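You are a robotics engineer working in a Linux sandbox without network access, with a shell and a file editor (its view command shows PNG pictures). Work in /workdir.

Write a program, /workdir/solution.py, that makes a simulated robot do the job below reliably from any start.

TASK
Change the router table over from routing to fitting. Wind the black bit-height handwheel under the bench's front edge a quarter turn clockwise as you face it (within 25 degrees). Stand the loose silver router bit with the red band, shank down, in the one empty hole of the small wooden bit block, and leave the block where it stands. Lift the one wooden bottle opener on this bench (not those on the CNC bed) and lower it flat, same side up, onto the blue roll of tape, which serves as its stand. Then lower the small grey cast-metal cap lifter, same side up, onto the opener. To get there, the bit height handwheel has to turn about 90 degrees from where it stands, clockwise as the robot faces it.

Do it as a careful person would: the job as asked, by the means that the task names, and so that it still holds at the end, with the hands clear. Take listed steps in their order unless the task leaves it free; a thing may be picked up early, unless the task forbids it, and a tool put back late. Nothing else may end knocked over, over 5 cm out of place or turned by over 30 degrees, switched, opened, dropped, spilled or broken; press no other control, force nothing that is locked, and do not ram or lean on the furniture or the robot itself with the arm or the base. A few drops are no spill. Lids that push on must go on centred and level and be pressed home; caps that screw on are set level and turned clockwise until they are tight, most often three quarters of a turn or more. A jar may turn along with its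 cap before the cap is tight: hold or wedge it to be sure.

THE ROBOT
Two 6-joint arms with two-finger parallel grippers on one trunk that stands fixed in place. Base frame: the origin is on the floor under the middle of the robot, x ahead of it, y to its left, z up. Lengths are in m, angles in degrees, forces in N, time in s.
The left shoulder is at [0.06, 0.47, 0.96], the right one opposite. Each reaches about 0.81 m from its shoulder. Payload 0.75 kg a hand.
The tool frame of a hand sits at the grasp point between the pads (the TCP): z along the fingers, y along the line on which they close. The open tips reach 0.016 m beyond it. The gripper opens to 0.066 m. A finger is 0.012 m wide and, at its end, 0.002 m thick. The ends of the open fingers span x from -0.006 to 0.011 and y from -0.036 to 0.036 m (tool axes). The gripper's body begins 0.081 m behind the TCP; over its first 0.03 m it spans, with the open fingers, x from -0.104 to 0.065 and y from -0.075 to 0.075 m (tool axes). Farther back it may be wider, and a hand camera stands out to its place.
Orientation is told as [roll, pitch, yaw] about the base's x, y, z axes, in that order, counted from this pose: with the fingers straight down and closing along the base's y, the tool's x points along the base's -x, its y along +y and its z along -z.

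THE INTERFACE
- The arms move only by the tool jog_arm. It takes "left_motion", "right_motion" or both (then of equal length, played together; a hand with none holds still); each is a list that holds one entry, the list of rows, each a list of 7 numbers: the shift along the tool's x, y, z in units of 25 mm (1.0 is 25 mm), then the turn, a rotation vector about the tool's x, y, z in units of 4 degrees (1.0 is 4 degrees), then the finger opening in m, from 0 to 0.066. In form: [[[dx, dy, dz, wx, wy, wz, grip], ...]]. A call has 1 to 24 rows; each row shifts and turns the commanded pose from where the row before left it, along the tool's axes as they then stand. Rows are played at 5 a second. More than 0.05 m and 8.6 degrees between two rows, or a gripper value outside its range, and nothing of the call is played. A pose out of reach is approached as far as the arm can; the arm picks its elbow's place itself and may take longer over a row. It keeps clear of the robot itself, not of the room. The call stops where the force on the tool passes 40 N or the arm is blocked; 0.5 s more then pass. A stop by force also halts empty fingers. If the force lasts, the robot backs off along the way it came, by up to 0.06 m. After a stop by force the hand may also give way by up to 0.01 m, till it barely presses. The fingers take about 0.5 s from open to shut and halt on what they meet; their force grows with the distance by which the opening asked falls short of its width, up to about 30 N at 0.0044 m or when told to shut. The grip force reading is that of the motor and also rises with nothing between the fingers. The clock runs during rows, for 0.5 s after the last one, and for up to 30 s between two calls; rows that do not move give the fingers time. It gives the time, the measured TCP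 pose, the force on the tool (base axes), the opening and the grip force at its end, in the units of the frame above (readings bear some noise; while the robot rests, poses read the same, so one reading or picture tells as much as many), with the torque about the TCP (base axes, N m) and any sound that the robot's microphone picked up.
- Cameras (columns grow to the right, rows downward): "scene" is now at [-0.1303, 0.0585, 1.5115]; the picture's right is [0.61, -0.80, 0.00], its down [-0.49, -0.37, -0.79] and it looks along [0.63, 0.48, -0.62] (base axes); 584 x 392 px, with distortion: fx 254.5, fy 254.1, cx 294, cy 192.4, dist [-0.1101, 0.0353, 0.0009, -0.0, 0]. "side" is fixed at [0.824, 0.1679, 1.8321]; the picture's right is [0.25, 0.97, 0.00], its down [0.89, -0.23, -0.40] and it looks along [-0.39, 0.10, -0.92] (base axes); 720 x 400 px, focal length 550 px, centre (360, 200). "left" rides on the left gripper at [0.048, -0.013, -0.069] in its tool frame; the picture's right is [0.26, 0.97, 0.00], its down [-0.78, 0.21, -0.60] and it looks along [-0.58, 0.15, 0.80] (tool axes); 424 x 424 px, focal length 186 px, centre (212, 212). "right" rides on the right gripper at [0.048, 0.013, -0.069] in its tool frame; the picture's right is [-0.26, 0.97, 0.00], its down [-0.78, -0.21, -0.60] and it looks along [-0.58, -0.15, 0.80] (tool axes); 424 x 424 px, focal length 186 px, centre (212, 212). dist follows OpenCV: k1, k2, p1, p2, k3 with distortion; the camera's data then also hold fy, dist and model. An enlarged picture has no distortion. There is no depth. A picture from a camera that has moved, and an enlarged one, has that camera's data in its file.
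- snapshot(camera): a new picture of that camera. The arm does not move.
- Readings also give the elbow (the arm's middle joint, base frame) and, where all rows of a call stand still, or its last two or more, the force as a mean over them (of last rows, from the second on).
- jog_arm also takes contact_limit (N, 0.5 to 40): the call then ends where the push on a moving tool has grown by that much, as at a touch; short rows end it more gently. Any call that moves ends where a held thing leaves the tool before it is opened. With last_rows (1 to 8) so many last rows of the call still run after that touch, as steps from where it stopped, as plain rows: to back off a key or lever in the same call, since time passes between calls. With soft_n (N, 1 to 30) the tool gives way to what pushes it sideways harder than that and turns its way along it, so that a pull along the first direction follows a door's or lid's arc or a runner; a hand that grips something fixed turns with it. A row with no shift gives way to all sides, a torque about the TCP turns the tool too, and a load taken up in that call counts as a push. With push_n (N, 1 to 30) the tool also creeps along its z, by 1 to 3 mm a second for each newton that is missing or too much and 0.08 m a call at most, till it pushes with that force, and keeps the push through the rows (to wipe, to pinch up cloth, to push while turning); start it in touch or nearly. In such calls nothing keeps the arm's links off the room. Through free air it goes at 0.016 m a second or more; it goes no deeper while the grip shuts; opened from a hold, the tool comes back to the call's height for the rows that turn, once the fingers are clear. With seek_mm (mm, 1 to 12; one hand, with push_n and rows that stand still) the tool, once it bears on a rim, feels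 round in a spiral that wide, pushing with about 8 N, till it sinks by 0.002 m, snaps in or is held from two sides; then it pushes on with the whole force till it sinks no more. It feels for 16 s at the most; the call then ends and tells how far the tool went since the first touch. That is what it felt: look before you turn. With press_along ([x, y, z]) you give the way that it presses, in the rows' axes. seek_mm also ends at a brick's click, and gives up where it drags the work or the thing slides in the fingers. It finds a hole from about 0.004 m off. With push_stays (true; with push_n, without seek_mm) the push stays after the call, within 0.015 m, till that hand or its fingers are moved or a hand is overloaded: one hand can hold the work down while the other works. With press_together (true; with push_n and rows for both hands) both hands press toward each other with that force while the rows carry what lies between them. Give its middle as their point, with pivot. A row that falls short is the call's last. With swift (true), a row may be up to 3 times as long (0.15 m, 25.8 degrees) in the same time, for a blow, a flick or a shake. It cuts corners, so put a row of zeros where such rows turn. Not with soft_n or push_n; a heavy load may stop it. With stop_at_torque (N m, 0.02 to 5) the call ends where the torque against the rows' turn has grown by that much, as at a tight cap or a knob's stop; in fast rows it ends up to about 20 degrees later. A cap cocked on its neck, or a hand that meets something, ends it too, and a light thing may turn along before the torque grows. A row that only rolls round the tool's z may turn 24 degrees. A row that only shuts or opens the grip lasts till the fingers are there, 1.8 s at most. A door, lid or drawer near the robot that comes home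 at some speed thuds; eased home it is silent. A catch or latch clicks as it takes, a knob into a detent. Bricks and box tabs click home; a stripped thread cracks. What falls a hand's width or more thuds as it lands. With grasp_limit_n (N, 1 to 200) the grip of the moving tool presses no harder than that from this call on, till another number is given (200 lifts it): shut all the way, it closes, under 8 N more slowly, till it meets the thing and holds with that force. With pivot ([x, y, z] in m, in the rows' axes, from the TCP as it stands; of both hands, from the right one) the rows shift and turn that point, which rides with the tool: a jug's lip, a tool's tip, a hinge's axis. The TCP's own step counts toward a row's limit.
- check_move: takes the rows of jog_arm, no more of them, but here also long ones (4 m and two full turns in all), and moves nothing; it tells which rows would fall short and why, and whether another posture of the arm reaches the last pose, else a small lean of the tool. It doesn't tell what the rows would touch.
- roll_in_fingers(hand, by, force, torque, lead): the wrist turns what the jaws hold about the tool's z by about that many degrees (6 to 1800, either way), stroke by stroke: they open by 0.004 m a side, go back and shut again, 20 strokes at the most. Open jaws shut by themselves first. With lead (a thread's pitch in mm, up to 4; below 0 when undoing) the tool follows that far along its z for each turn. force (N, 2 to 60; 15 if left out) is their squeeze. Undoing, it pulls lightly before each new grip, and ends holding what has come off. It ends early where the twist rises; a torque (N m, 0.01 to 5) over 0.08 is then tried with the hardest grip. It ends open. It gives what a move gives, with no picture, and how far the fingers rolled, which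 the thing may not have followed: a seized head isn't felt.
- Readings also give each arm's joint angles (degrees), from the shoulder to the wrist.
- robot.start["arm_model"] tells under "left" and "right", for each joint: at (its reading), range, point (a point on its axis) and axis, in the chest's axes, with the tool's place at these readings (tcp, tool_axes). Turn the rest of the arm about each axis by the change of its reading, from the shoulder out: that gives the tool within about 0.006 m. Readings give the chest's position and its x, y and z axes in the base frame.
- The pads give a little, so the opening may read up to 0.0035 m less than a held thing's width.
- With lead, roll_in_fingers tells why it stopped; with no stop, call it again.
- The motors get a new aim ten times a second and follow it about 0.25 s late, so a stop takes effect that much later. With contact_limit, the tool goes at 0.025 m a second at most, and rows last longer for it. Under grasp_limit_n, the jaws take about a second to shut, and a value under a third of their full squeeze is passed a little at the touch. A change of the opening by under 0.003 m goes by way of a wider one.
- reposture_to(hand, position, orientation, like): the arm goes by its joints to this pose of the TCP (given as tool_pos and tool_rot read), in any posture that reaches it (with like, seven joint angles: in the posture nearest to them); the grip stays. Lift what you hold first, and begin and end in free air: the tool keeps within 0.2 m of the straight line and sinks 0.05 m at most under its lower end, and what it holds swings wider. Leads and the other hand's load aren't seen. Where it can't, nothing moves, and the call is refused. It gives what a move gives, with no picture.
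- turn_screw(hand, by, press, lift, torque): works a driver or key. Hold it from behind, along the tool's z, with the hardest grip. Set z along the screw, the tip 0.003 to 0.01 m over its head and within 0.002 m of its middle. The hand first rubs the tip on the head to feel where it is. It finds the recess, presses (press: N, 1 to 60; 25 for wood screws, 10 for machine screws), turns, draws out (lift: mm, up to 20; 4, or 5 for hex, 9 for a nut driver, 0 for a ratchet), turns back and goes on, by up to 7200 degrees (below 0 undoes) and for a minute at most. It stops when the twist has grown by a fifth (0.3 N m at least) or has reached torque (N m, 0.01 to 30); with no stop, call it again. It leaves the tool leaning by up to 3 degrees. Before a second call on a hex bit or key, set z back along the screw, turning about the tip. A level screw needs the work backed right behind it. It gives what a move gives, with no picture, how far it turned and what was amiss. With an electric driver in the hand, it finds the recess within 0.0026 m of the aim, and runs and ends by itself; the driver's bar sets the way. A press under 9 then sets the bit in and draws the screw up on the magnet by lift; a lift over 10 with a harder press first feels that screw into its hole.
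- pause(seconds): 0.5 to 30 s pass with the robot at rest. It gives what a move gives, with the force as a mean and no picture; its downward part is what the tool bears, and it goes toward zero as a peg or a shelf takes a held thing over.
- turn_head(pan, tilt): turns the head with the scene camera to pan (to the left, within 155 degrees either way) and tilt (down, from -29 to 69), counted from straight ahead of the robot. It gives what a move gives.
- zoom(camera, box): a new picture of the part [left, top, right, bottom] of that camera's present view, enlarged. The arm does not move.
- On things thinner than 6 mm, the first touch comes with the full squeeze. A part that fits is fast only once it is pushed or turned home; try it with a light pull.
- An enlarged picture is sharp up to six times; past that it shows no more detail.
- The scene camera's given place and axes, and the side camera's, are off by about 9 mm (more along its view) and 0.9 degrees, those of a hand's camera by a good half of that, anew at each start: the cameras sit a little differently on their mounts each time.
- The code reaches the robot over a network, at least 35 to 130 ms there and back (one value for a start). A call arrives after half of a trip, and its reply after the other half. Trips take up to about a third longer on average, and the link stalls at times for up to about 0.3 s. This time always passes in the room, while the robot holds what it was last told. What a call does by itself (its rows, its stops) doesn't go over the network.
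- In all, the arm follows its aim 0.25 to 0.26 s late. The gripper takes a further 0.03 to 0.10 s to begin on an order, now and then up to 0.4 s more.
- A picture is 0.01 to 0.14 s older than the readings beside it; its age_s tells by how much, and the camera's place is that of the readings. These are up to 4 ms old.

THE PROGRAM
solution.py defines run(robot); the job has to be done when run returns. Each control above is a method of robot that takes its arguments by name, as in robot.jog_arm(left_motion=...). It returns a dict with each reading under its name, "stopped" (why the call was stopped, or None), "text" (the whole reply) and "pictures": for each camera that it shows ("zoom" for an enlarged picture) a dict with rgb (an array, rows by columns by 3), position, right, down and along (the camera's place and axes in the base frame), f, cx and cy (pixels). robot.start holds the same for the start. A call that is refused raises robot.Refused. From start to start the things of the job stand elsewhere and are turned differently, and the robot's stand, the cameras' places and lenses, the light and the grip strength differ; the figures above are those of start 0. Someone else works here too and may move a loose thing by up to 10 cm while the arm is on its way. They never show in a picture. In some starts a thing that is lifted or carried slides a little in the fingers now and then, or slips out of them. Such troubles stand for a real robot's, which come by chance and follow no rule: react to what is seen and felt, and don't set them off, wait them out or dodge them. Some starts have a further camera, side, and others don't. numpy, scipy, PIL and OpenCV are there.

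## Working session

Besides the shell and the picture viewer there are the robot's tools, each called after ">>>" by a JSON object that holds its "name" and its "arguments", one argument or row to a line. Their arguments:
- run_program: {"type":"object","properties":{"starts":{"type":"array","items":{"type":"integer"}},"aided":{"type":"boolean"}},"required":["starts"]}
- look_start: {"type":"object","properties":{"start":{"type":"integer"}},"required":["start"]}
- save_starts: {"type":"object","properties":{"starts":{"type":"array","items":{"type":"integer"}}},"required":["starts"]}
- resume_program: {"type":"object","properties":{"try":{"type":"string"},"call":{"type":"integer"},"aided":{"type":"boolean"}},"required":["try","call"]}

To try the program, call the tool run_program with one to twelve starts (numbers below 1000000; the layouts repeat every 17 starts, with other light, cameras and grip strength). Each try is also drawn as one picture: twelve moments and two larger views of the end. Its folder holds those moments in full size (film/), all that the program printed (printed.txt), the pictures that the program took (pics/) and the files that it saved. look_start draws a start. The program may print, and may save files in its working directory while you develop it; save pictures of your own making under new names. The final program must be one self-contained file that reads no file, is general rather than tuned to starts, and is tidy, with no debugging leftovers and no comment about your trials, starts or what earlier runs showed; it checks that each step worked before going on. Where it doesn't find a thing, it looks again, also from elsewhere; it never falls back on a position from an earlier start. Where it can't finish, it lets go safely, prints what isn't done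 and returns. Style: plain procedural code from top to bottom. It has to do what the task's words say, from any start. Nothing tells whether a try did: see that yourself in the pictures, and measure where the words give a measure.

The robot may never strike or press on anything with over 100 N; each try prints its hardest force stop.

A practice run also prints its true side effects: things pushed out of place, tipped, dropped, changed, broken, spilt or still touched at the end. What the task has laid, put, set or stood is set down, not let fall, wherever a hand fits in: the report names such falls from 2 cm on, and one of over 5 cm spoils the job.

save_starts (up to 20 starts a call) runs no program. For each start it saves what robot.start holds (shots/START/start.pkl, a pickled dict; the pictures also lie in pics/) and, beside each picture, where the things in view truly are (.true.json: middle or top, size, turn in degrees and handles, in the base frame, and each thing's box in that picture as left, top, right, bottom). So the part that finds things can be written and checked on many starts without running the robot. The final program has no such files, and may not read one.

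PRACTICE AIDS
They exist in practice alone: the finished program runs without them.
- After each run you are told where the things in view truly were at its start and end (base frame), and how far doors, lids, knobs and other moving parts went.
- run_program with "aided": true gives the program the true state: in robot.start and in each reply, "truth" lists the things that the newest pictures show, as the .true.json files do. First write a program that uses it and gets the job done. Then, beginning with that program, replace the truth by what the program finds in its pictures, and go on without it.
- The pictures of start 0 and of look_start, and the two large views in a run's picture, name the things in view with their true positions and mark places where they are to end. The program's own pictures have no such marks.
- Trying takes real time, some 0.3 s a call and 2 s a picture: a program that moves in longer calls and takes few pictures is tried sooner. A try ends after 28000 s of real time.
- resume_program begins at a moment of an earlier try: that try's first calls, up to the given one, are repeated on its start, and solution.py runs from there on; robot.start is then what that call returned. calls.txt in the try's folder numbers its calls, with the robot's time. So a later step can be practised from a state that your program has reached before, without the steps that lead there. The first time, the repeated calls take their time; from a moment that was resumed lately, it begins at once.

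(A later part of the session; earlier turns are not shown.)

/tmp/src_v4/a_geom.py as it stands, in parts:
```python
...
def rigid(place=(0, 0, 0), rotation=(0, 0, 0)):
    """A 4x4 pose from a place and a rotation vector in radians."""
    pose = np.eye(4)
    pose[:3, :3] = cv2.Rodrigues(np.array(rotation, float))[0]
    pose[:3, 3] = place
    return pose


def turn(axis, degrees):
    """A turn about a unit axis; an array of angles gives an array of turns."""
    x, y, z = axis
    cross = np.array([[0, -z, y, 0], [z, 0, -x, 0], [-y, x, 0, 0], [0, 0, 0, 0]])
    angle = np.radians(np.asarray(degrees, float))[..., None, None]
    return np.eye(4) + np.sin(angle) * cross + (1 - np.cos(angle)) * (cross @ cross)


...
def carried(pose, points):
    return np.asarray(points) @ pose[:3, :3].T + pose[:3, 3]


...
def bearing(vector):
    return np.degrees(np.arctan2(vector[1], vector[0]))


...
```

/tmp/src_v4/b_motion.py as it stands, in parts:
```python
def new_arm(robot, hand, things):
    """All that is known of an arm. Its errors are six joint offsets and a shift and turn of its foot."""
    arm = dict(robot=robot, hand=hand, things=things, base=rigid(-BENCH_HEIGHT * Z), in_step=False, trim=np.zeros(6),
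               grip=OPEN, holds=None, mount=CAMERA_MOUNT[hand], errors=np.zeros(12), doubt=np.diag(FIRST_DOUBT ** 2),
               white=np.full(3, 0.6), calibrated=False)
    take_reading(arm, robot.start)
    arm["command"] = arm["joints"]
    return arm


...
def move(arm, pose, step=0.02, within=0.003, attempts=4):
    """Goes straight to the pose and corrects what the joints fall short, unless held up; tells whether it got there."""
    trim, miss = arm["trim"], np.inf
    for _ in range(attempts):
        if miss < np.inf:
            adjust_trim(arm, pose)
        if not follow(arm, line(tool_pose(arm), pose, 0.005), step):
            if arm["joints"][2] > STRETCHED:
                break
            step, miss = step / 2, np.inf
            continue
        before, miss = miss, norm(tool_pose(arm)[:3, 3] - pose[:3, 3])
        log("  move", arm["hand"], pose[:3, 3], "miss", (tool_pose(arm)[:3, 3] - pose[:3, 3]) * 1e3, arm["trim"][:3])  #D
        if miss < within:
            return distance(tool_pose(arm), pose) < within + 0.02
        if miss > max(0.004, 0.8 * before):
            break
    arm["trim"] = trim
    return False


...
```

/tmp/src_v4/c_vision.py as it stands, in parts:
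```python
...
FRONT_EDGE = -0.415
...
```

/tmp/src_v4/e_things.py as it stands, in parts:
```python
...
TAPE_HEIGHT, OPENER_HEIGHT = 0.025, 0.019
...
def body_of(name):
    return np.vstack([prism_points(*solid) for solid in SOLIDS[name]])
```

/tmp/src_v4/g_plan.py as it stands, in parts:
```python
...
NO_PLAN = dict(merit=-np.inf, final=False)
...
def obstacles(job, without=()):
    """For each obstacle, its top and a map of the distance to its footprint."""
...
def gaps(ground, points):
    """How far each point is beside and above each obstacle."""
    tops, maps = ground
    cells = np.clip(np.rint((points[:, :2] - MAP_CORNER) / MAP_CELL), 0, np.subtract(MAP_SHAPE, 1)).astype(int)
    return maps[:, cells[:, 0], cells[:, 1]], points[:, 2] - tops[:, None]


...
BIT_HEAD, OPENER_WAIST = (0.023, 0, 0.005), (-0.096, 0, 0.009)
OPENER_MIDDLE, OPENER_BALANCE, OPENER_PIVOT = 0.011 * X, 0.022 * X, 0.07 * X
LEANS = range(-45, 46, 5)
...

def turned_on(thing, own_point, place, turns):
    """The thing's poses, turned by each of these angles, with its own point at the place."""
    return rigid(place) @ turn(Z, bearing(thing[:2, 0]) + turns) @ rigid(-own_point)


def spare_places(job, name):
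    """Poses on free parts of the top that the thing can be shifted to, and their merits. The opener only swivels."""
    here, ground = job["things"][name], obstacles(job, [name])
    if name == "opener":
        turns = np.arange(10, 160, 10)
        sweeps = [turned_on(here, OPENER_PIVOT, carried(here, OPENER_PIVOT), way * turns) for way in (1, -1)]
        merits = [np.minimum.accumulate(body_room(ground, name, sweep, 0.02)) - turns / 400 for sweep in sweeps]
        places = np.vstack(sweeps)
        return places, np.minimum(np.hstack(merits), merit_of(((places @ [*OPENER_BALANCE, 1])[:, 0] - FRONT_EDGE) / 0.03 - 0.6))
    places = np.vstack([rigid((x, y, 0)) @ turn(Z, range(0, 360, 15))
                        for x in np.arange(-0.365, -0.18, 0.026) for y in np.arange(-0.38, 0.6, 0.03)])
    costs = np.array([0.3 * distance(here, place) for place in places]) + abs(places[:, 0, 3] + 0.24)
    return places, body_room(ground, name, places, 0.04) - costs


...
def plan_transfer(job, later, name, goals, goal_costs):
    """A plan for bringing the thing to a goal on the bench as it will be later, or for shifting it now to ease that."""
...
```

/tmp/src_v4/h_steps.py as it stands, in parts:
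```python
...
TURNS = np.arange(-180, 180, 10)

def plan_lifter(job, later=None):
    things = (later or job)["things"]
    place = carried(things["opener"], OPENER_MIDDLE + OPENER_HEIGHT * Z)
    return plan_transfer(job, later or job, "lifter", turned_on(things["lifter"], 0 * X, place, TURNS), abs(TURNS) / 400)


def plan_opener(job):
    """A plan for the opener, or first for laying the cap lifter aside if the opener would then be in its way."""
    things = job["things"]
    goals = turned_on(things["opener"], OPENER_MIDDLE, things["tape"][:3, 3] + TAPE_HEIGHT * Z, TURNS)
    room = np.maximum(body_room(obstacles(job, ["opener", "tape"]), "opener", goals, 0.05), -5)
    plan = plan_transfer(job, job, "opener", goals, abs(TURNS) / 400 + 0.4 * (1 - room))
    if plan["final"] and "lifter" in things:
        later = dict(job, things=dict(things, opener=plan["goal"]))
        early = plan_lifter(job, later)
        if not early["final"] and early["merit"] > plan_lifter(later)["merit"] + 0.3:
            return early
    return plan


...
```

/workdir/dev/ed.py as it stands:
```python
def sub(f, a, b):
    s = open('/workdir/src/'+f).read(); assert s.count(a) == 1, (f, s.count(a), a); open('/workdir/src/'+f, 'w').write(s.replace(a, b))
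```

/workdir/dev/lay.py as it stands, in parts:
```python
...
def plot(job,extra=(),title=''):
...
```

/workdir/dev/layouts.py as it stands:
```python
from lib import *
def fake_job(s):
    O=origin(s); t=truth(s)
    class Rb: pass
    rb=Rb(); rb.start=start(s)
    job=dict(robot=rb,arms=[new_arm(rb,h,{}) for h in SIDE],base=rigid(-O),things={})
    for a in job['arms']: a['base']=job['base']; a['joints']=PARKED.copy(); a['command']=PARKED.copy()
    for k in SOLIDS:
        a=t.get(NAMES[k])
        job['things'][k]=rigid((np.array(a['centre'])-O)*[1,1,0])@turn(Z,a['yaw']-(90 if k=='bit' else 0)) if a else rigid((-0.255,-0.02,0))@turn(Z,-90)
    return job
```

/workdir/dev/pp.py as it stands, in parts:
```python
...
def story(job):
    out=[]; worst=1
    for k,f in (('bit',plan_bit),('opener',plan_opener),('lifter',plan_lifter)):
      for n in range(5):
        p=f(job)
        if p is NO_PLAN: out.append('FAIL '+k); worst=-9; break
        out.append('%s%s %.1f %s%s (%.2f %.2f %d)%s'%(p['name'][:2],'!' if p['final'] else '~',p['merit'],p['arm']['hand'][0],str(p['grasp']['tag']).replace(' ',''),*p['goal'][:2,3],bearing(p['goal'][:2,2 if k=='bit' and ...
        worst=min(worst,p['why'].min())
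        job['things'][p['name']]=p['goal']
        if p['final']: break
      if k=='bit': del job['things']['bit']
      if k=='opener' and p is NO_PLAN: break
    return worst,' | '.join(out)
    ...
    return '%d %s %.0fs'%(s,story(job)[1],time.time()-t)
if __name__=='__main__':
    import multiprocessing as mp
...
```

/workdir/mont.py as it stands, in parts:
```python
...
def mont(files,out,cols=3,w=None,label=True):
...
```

View /workdir/runs/023_start17/film.png

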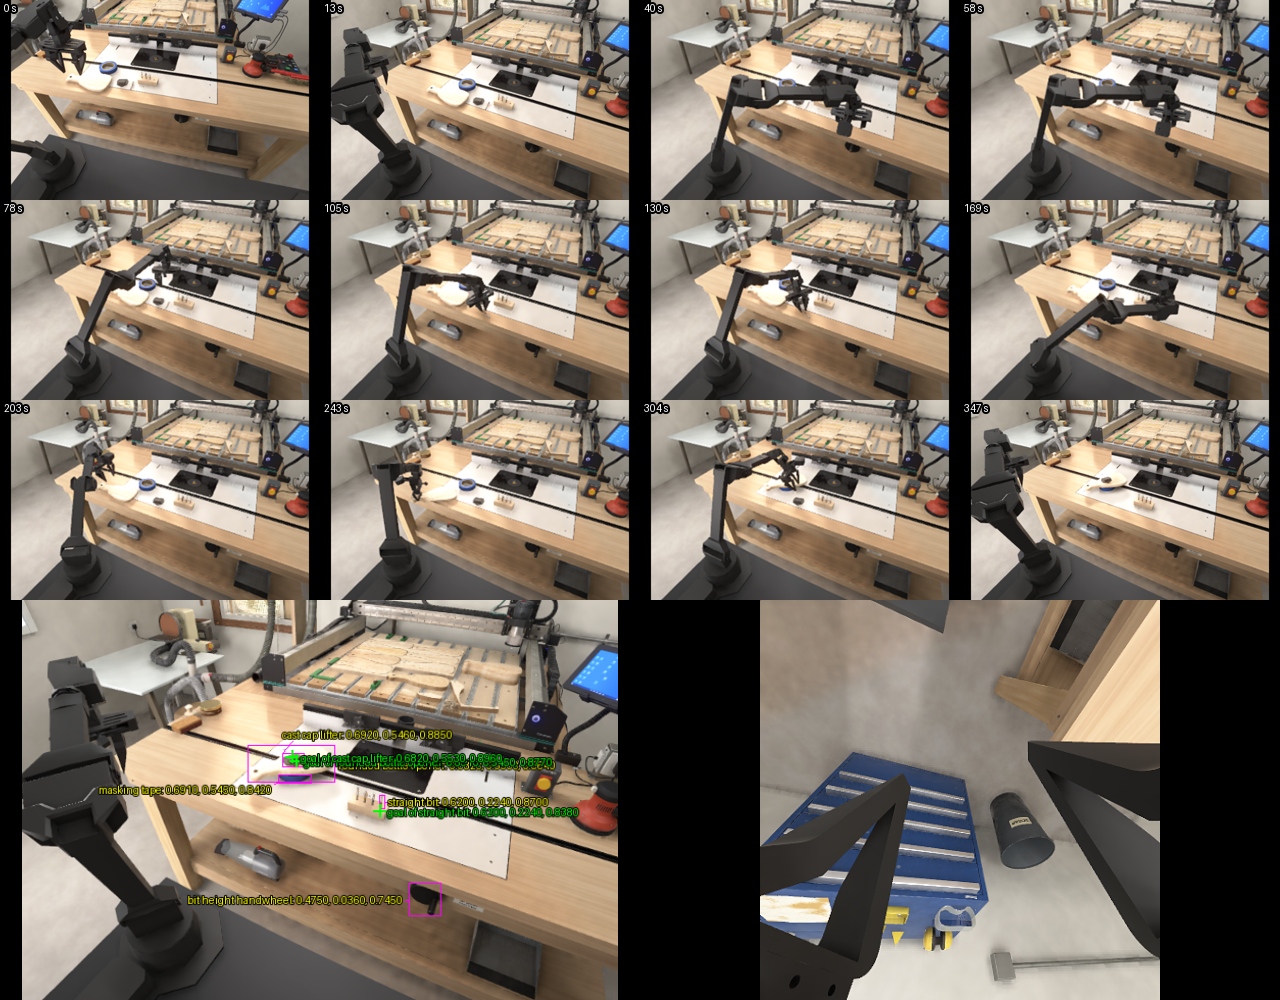

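```bash
cd /workdir; for s in 17 23; do echo == $s; awk '/PLAN opener/{n++} n==1' runs/023_start$s/log.txt | grep -v "candidate\|match tape\|match block\|match lifter" | cut -c1-230 | head -24; done; echo; awk '/PLAN lifter/{n++} n==1' runs/023_start29/log.txt | grep -v "candidate\|match tape\|match block\|match opener"| cut -c1-230 | head -14; grep mount runs/023_start26/log.txt
```

```text
== 17
 128  181.5 PLAN opener True 0.5308 left (0, -24, 4) [-0.1913  0.2729  0.025 ] -50 [0.79 0.71 1.  ]
 131  195.9   move left [-0.3274  0.4386  0.0663] miss [ 0.7351  0.3318 -5.0975] [ 0.1229  0.3863 -0.6028]
 132  195.9   look left 364 0.9021 [ 0.7248 -0.7481  0.4547] [0.1685 0.2879 0.0238]
 133  195.9   match opener 0.24 1.0 [-3.1416  0.7548  0.    ] [ 0.      0.     -3.2531]
 135  195.9   match opener 0.29 1.0 [-5.1341  1.1795  0.    ] [0.    0.    1.712]
 141  213.6   match opener 0.23 1.0 [-0.2518  1.7135  0.    ] [ 0.      0.     -2.2126]
 144  213.6   match opener 0.92 1.0 [-4.4948 -7.54    0.    ] [0.     0.     2.2784]
 144  213.6 things {'tape': (-0.1843, 0.2645, 0.0, -1), 'opener': (-0.3245, 0.41, 0.0, -88), 'block': (-0.2553, -0.0202, 0.0, -90), 'lifter': (-0.2916, 0.1264, 0.0, 102)} missing []
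== 23
 124  191.0 PLAN opener True 0.5418 left (0, -28, 0) [-0.1951  0.2646  0.025 ] 0 [0.88 0.79 1.  ]
 127  202.7   move left [-0.3253  0.44    0.0644] miss [0.6307 0.6428 0.0628] [0. 0. 0.]
 128  202.7   look left 324 0.8587 [ 0.145  -0.8633  0.229 ] [-0.1306  0.0612 -0.0654]
 129  202.7   match opener 0.13 1.0 [ 2.7794 -7.7803  0.    ] [0.     0.     0.4272]
 131  202.7   match opener 0.15 1.0 [ 4.0293 -3.5487  0.    ] [ 0.      0.     -3.1767]
 136  211.1   match opener 0.15 1.0 [ 3.9196 -3.5894  0.    ] [ 0.      0.     -3.1483]
 139  211.1   match opener 0.91 1.0 [-5.144  -1.1355  0.    ] [ 0.      0.     -0.7576]
 139  211.1 things {'tape': (-0.1841, 0.2646, 0.0, 2), 'opener': (-0.3451, 0.2539, 0.0, -91), 'block': (-0.2557, -0.0215, 0.0, -90), 'lifter': (-0.1843, 0.1232, 0.0, 29)} missing []

 149  211.1 PLAN lifter True 0.6083 left (0, -45, -4) [-0.1841  0.2651  0.044 ] 7 [1. 1. 1.]
 152  224.5   move left [-0.2349  0.1345  0.073 ] miss [-1.7184  0.0865 -1.7313] [0. 0. 0.]
 153  224.5   look left 117 0.9912 [-0.5977  0.2047 -0.0154] [ 0.1375 -0.0494 -0.1984]
 154  224.5   match lifter 0.64 1.0 [ 0.0888 -0.294   0.    ] [ 0.      0.     -0.1169]
 155  227.0   move left [-0.2172  0.1319  0.054 ] miss [-2.916  -1.2144 -1.1704] [0. 0. 0.]
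 156  228.8   move left [-0.2172  0.1319  0.054 ] miss [-1.7651  0.1903 -4.041 ] [-0.123   0.0333 -0.0759]
 160  228.8   match lifter 0.47 1.0 [-0.8519  0.2222  0.    ] [ 0.      0.     -0.1588]
 164  238.8   match lifter 0.95 1.0 [-0.3879  0.2631  0.    ] [0.     0.     0.1427]
 166  238.8 things {'tape': (-0.1839, 0.2648, 0.0, 0), 'opener': (-0.1948, 0.2672, 0.025, -10), 'block': (-0.2544, -0.0192, 0.0, -89), 'lifter': (-0.2118, 0.1216, 0.0, -3)} missing ['tape']
  23   28.9 mount right 0.5458 [-0.006  -0.0038  0.0092 -0.003   0.0098  0.0011]
  28   36.5 mount right 0.8213 [-0.0054 -0.0026  0.0095  0.0065  0.0014  0.0085]
```

```bash
cd /workdir/dev; python3 - <<'E'
from ed import sub
sub('b_motion.py','miss > max(0.004, 0.8 * before)','miss > max(0.006, 0.8 * before)')
sub('h_steps.py','''    place = carried(things["opener"], OPENER_MIDDLE + OPENER_HEIGHT * Z)
    return plan_transfer(job, later or job, "lifter", turned_on(things["lifter"], 0 * X, place, TURNS), abs(TURNS) / 400)
''','''    goals = poses_at(things["opener"][:3, 3] + OPENER_HEIGHT * Z, things["lifter"])
    return plan_transfer(job, later or job, "lifter", goals, abs(TURNS) / 400)
''')
sub('h_steps.py','''turned_on(things["opener"], OPENER_MIDDLE, things["tape"][:3, 3] + TAPE_HEIGHT * Z, TURNS)''','''poses_at(things["tape"][:3, 3] + TAPE_HEIGHT * Z, things["opener"])''')
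sub('h_steps.py','''def plan_lifter(''','''def poses_at(place, thing):
    return rigid(place) @ turn(Z, bearing(thing[:2, 0]) + TURNS)


def plan_lifter(''')
sub('g_plan.py','''def turned_on(thing, own_point, place, turns):
    """The thing's poses, turned by each of these angles, with its own point at the place."""
    return rigid(place) @ turn(Z, bearing(thing[:2, 0]) + turns) @ rigid(-own_point)


''','')
sub('g_plan.py','''[turned_on(here, OPENER_PIVOT, carried(here, OPENER_PIVOT), way * turns) for way in (1, -1)]''','''[here @ rigid(OPENER_PIVOT) @ turn(Z, way * turns) @ rigid(-OPENER_PIVOT) for way in (1, -1)]''')
sub('g_plan.py','OPENER_MIDDLE, OPENER_BALANCE, OPENER_PIVOT = 0.011 * X, 0.022 * X, 0.07 * X','OPENER_BALANCE, OPENER_PIVOT = 0.022 * X, 0.07 * X')
E
cat > mc.py <<'E'
from layouts import *
def free(job,k):
    g=obstacles(job,[k]); p=job['things'][k]
    return gaps(g,carried(p,body_of(k)))[0][1:].min()>0.004 and p[0,3]>FRONT_EDGE+0.025
def one(n,want=False):
    rng=np.random.default_rng(n); s=n%17; job=fake_job(s)
    for a in job['arms']: a['calibrated']=True
    stage,k=[('bit','bit'),('opener','opener'),('opener','tape'),('lifter','lifter'),('bit','block'),('opener','opener'),('lifter','lifter')][n//17%7]
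    out=[]; worst=1
    for st,f in (('bit',plan_bit),('opener',plan_opener),('lifter',plan_lifter)):
      if st==stage:
        old=job['things'][k]
        for _ in range(100):
            d=carried(turn(Z,rng.uniform(0,360)),X*rng.uniform(.04,.1)); job['things'][k]=rigid(d)@old
            if free(job,k): break
        else: job['things'][k]=old
        out.append('%s moved %s'%(k,d[:2].round(3)))
        if want: return job
      if st=='bit' and stage!='bit': del job['things']['bit']; continue
      for i in range(6):
        p=f(job)
        if p is NO_PLAN: out.append('FAIL '+st); worst=-9; break
        out.append('%s%s %.1f %s%s (%.2f %.2f %d)%s'%(p['name'][:2],'!' if p['final'] else '~',p['merit'],p['arm']['hand'][0],str(p['grasp']['tag']).replace(' ',''),*p['goal'][:2,3],bearing(p['goal'][:2,2 if st=='bit' and p['final'] else 0]),' %s'%p['why'] if p['why'].min()<0.3 else ''))
        worst=min(worst,p['why'].min()); job['things'][p['name']]=p['goal']
        if p['final']: break
      else: worst=-8
      if worst<-7 or st=='bit' and k=='bit': break
      if st=='bit': del job['things']['bit']
    return '%.2f n%d L%d %s'%(worst,n,s,' | '.join(out))
if __name__=='__main__':
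    import multiprocessing as mp
    cv2.setNumThreads(0)
    ns=range(int(sys.argv[2]),int(sys.argv[3])) if sys.argv[1]=='r' else [int(a) for a in sys.argv[1:]]
    for r in mp.Pool(2).imap(one,ns): print(r,flush=True)
E
cd ..; ./build.sh; OMP_NUM_THREADS=1 timeout 560 python3 dev/mc.py r 0 357 > /tmp/mc.txt; wc -l /tmp/mc.txt; sort -n /tmp/mc.txt | head -24 | cut -c1-260
```

```text
1637 solution.py
357 /tmp/mc.txt
-9.00 n10 L10 bit moved [ 0.05  -0.014] | FAIL bit
-9.00 n171 L1 op! 0.6 l(0,-28,0) (-0.18 0.27 -29) | lifter moved [ 0.032 -0.066] | FAIL lifter
-9.00 n189 L2 block moved [-0.048  0.004] | FAIL bit
-9.00 n249 L11 bit moved [ 0.039 -0.016] | FAIL bit
-9.00 n350 L10 op! 0.6 l(0,-22,0) (-0.18 0.36 43) | lifter moved [ 0.053 -0.04 ] | FAIL lifter
-9.00 n352 L12 op! 0.6 l(0,-28,0) (-0.18 0.27 -20) | lifter moved [ 0.058 -0.024] | FAIL lifter
-0.85 n293 L4 op! 0.4 l(0,-28,0) (-0.16 0.24 10) | lifter moved [ 0.084 -0.044] | li! -1.3 l(0,45,12) (-0.16 0.24 175) [-0.85  0.28  0.04]
-0.76 n233 L12 op! 0.6 l(0,-28,0) (-0.18 0.27 -20) | lifter moved [0.062 0.005] | li! -1.3 l(180,45,12) (-0.18 0.27 -3) [ 0.03 -0.76 -0.34]
-0.73 n65 L14 op! 0.6 l(0,-30,0) (-0.18 0.27 -9) | lifter moved [0.068 0.021] | li! -1.0 l(270,-30,12) (-0.18 0.27 69) [ 0.15 -0.73  0.13]
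-0.47 n4 L4 bit moved [ 0.044 -0.007] | bi~ -1.0 l(0,-15,-15) (-0.36 0.04 -90) [ 0.15 -0.47 -0.04] | bi! 1.0 r(0,32,0) (-0.25 -0.05 -99)
-0.47 n78 L10 block moved [-0.09 -0.01] | bi~ -1.0 r(180,15,-20) (-0.23 -0.23 -75) [ 0.54 -0.47  0.82] | bi! 1.0 r(0,32,0) (-0.34 -0.06 -110) | op! 0.6 l(0,-22,0) (-0.18 0.36 43) | li! 0.6 l(180,-45,-4) (-0.18 0.36 -164)
-0.45 n55 L4 op! 0.4 l(0,-28,0) (-0.16 0.24 10) | lifter moved [ 0.046 -0.08 ] | li! -0.9 l(0,45,8) (-0.16 0.24 175) [-0.12 -0.45 -0.01]
-0.31 n73 L5 block moved [-0.058  0.003] | bi~ -0.7 r(0,10,15) (-0.23 -0.14 -45) [-0.31  0.3   0.89] | bi! 1.0 r(0,32,0) (-0.31 -0.05 -105) | op! 0.8 l(0,-30,0) (-0.17 0.29 -90) | li! 0.8 l(180,-5,0) (-0.17 0.29 176)
-0.24 n179 L9 op! 0.7 r(0,-28,0) (-0.31 0.27 22) | lifter moved [ 0.084 -0.047] | li! -0.6 r(270,-45,-12) (-0.31 0.27 103) [-0.24  1.    0.13]
-0.21 n27 L10 opener moved [-0.019 -0.056] | op! -0.4 l(0,-22,-4) (-0.18 0.36 43) [-0.21  0.71  1.  ] | li! 0.6 l(180,-45,-4) (-0.18 0.36 -164)
-0.06 n174 L4 op! 0.4 l(0,-28,0) (-0.16 0.24 10) | lifter moved [ 0.079 -0.043] | li! -0.6 l(0,45,12) (-0.16 0.24 175) [-0.06  0.28  0.04]
-0.05 n134 L15 bit moved [ 0.069 -0.014] | bi~ -0.7 l(0,-20,-20) (-0.36 0.07 -105) [-0.05 -0.05  0.27] | bi! 1.0 r(0,34,0) (-0.25 -0.05 -95)
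0.03 n124 L5 bit moved [ 0.083 -0.016] | bi~ -0.4 r(180,5,-20) (-0.23 -0.17 -45) [0.34 0.03 0.82] | bi! 1.0 r(0,32,0) (-0.26 -0.05 -69)
0.05 n1 L1 bit moved [0.06  0.076] | bi~ -0.8 l(0,-20,-20) (-0.23 0.40 105) [1.   0.05 0.82] | bi! 0.7 l(0,24,0) (-0.25 -0.06 180)
0.13 n184 L14 op! 0.6 l(0,-30,0) (-0.18 0.27 -9) | lifter moved [0.075 0.008] | li! -0.2 l(270,-35,12) (-0.18 0.27 69) [0.44 0.57 0.13]
0.19 n35 L1 tape moved [ 0.089 -0.038] | op! 0.5 l(0,-30,0) (-0.10 0.23 -40) | li! -0.3 l(180,45,8) (-0.10 0.23 0) [0.19 0.34 1.  ]
0.20 n164 L11 tape moved [0.055 0.027] | op! 0.7 l(0,-34,0) (-0.13 0.36 39) | li! -0.4 l(0,45,-12) (-0.13 0.36 170) [0.2  0.28 1.  ]
0.25 n112 L10 op! 0.6 l(0,-22,0) (-0.18 0.36 43) | lifter moved [0.067 0.061] | li! -0.1 l(180,-45,0) (-0.18 0.36 -174) [0.25 0.49 1.  ]
0.26 n230 L9 op! 0.7 r(0,-28,0) (-0.31 0.27 22) | lifter moved [0.071 0.004] | li! 0.0 r(270,-45,-4) (-0.31 0.27 93) [0.26 1.   0.3 ]
```

```bash
cd /workdir; cat dev/lay.py; grep -n "0.006, 0.8" src/b_motion.py; grep -n "poses_at" src/*.py
```

```text
from layouts import *
def plot(job,extra=(),title=''):
    im=np.full((330,520,3),255,np.uint8)
    def P(p): p=np.asarray(p); return np.rint(np.stack([300-(p[...,1]-0.05)*330,(0.1-p[...,0])*330],-1)).astype(np.int32)
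    for o,t in FIXTURES: cv2.polylines(im,[P(o)],True,(120,120,120))
    cv2.polylines(im,[P(rectangle(TOP_FRONT,0.07,-TOP_SIDE,TOP_SIDE))],True,(200,200,200))
    for k,T in list(job['things'].items())+list(extra):
        for o,_,_ in SOLIDS[k]: cv2.polylines(im,[P(carried(T,level(o,0)))],True,{'bit':(0,0,255),'tape':(255,0,0),'opener':(0,140,200)}.get(k,(0,0,0)))
    for a in job['arms']:
        c=tuple(P(shoulder_of(a)).tolist()); cv2.circle(im,c,4,(0,160,0),-1); cv2.circle(im,c,int(330*0.59),(150,220,150))
    cv2.putText(im,title,(5,25),0,0.8,(0,0,0),2); return im
if __name__=='__main__':
    mont([plot(fake_job(s),title=str(s)) for s in range(17)],'v/a.png',4,420)
128:        if miss > max(0.006, 0.8 * before):
src/h_steps.py:362:def poses_at(place, thing):
src/h_steps.py:368:    goals = poses_at(things["opener"][:3, 3] + OPENER_HEIGHT * Z, things["lifter"])
src/h_steps.py:375:    goals = poses_at(things["tape"][:3, 3] + TAPE_HEIGHT * Z, things["opener"])
```

```bash
cd /workdir; cat > dev/mcv.py <<'E'
from mc import *
from lay import plot
mont([plot(one(int(n),True),title=n) for n in sys.argv[1:]],'v/a.png',3,480)
E
OMP_NUM_THREADS=1 python3 dev/mcv.py 10 171 189 249 350 352 293 233 65
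```

```text
(no output)
```

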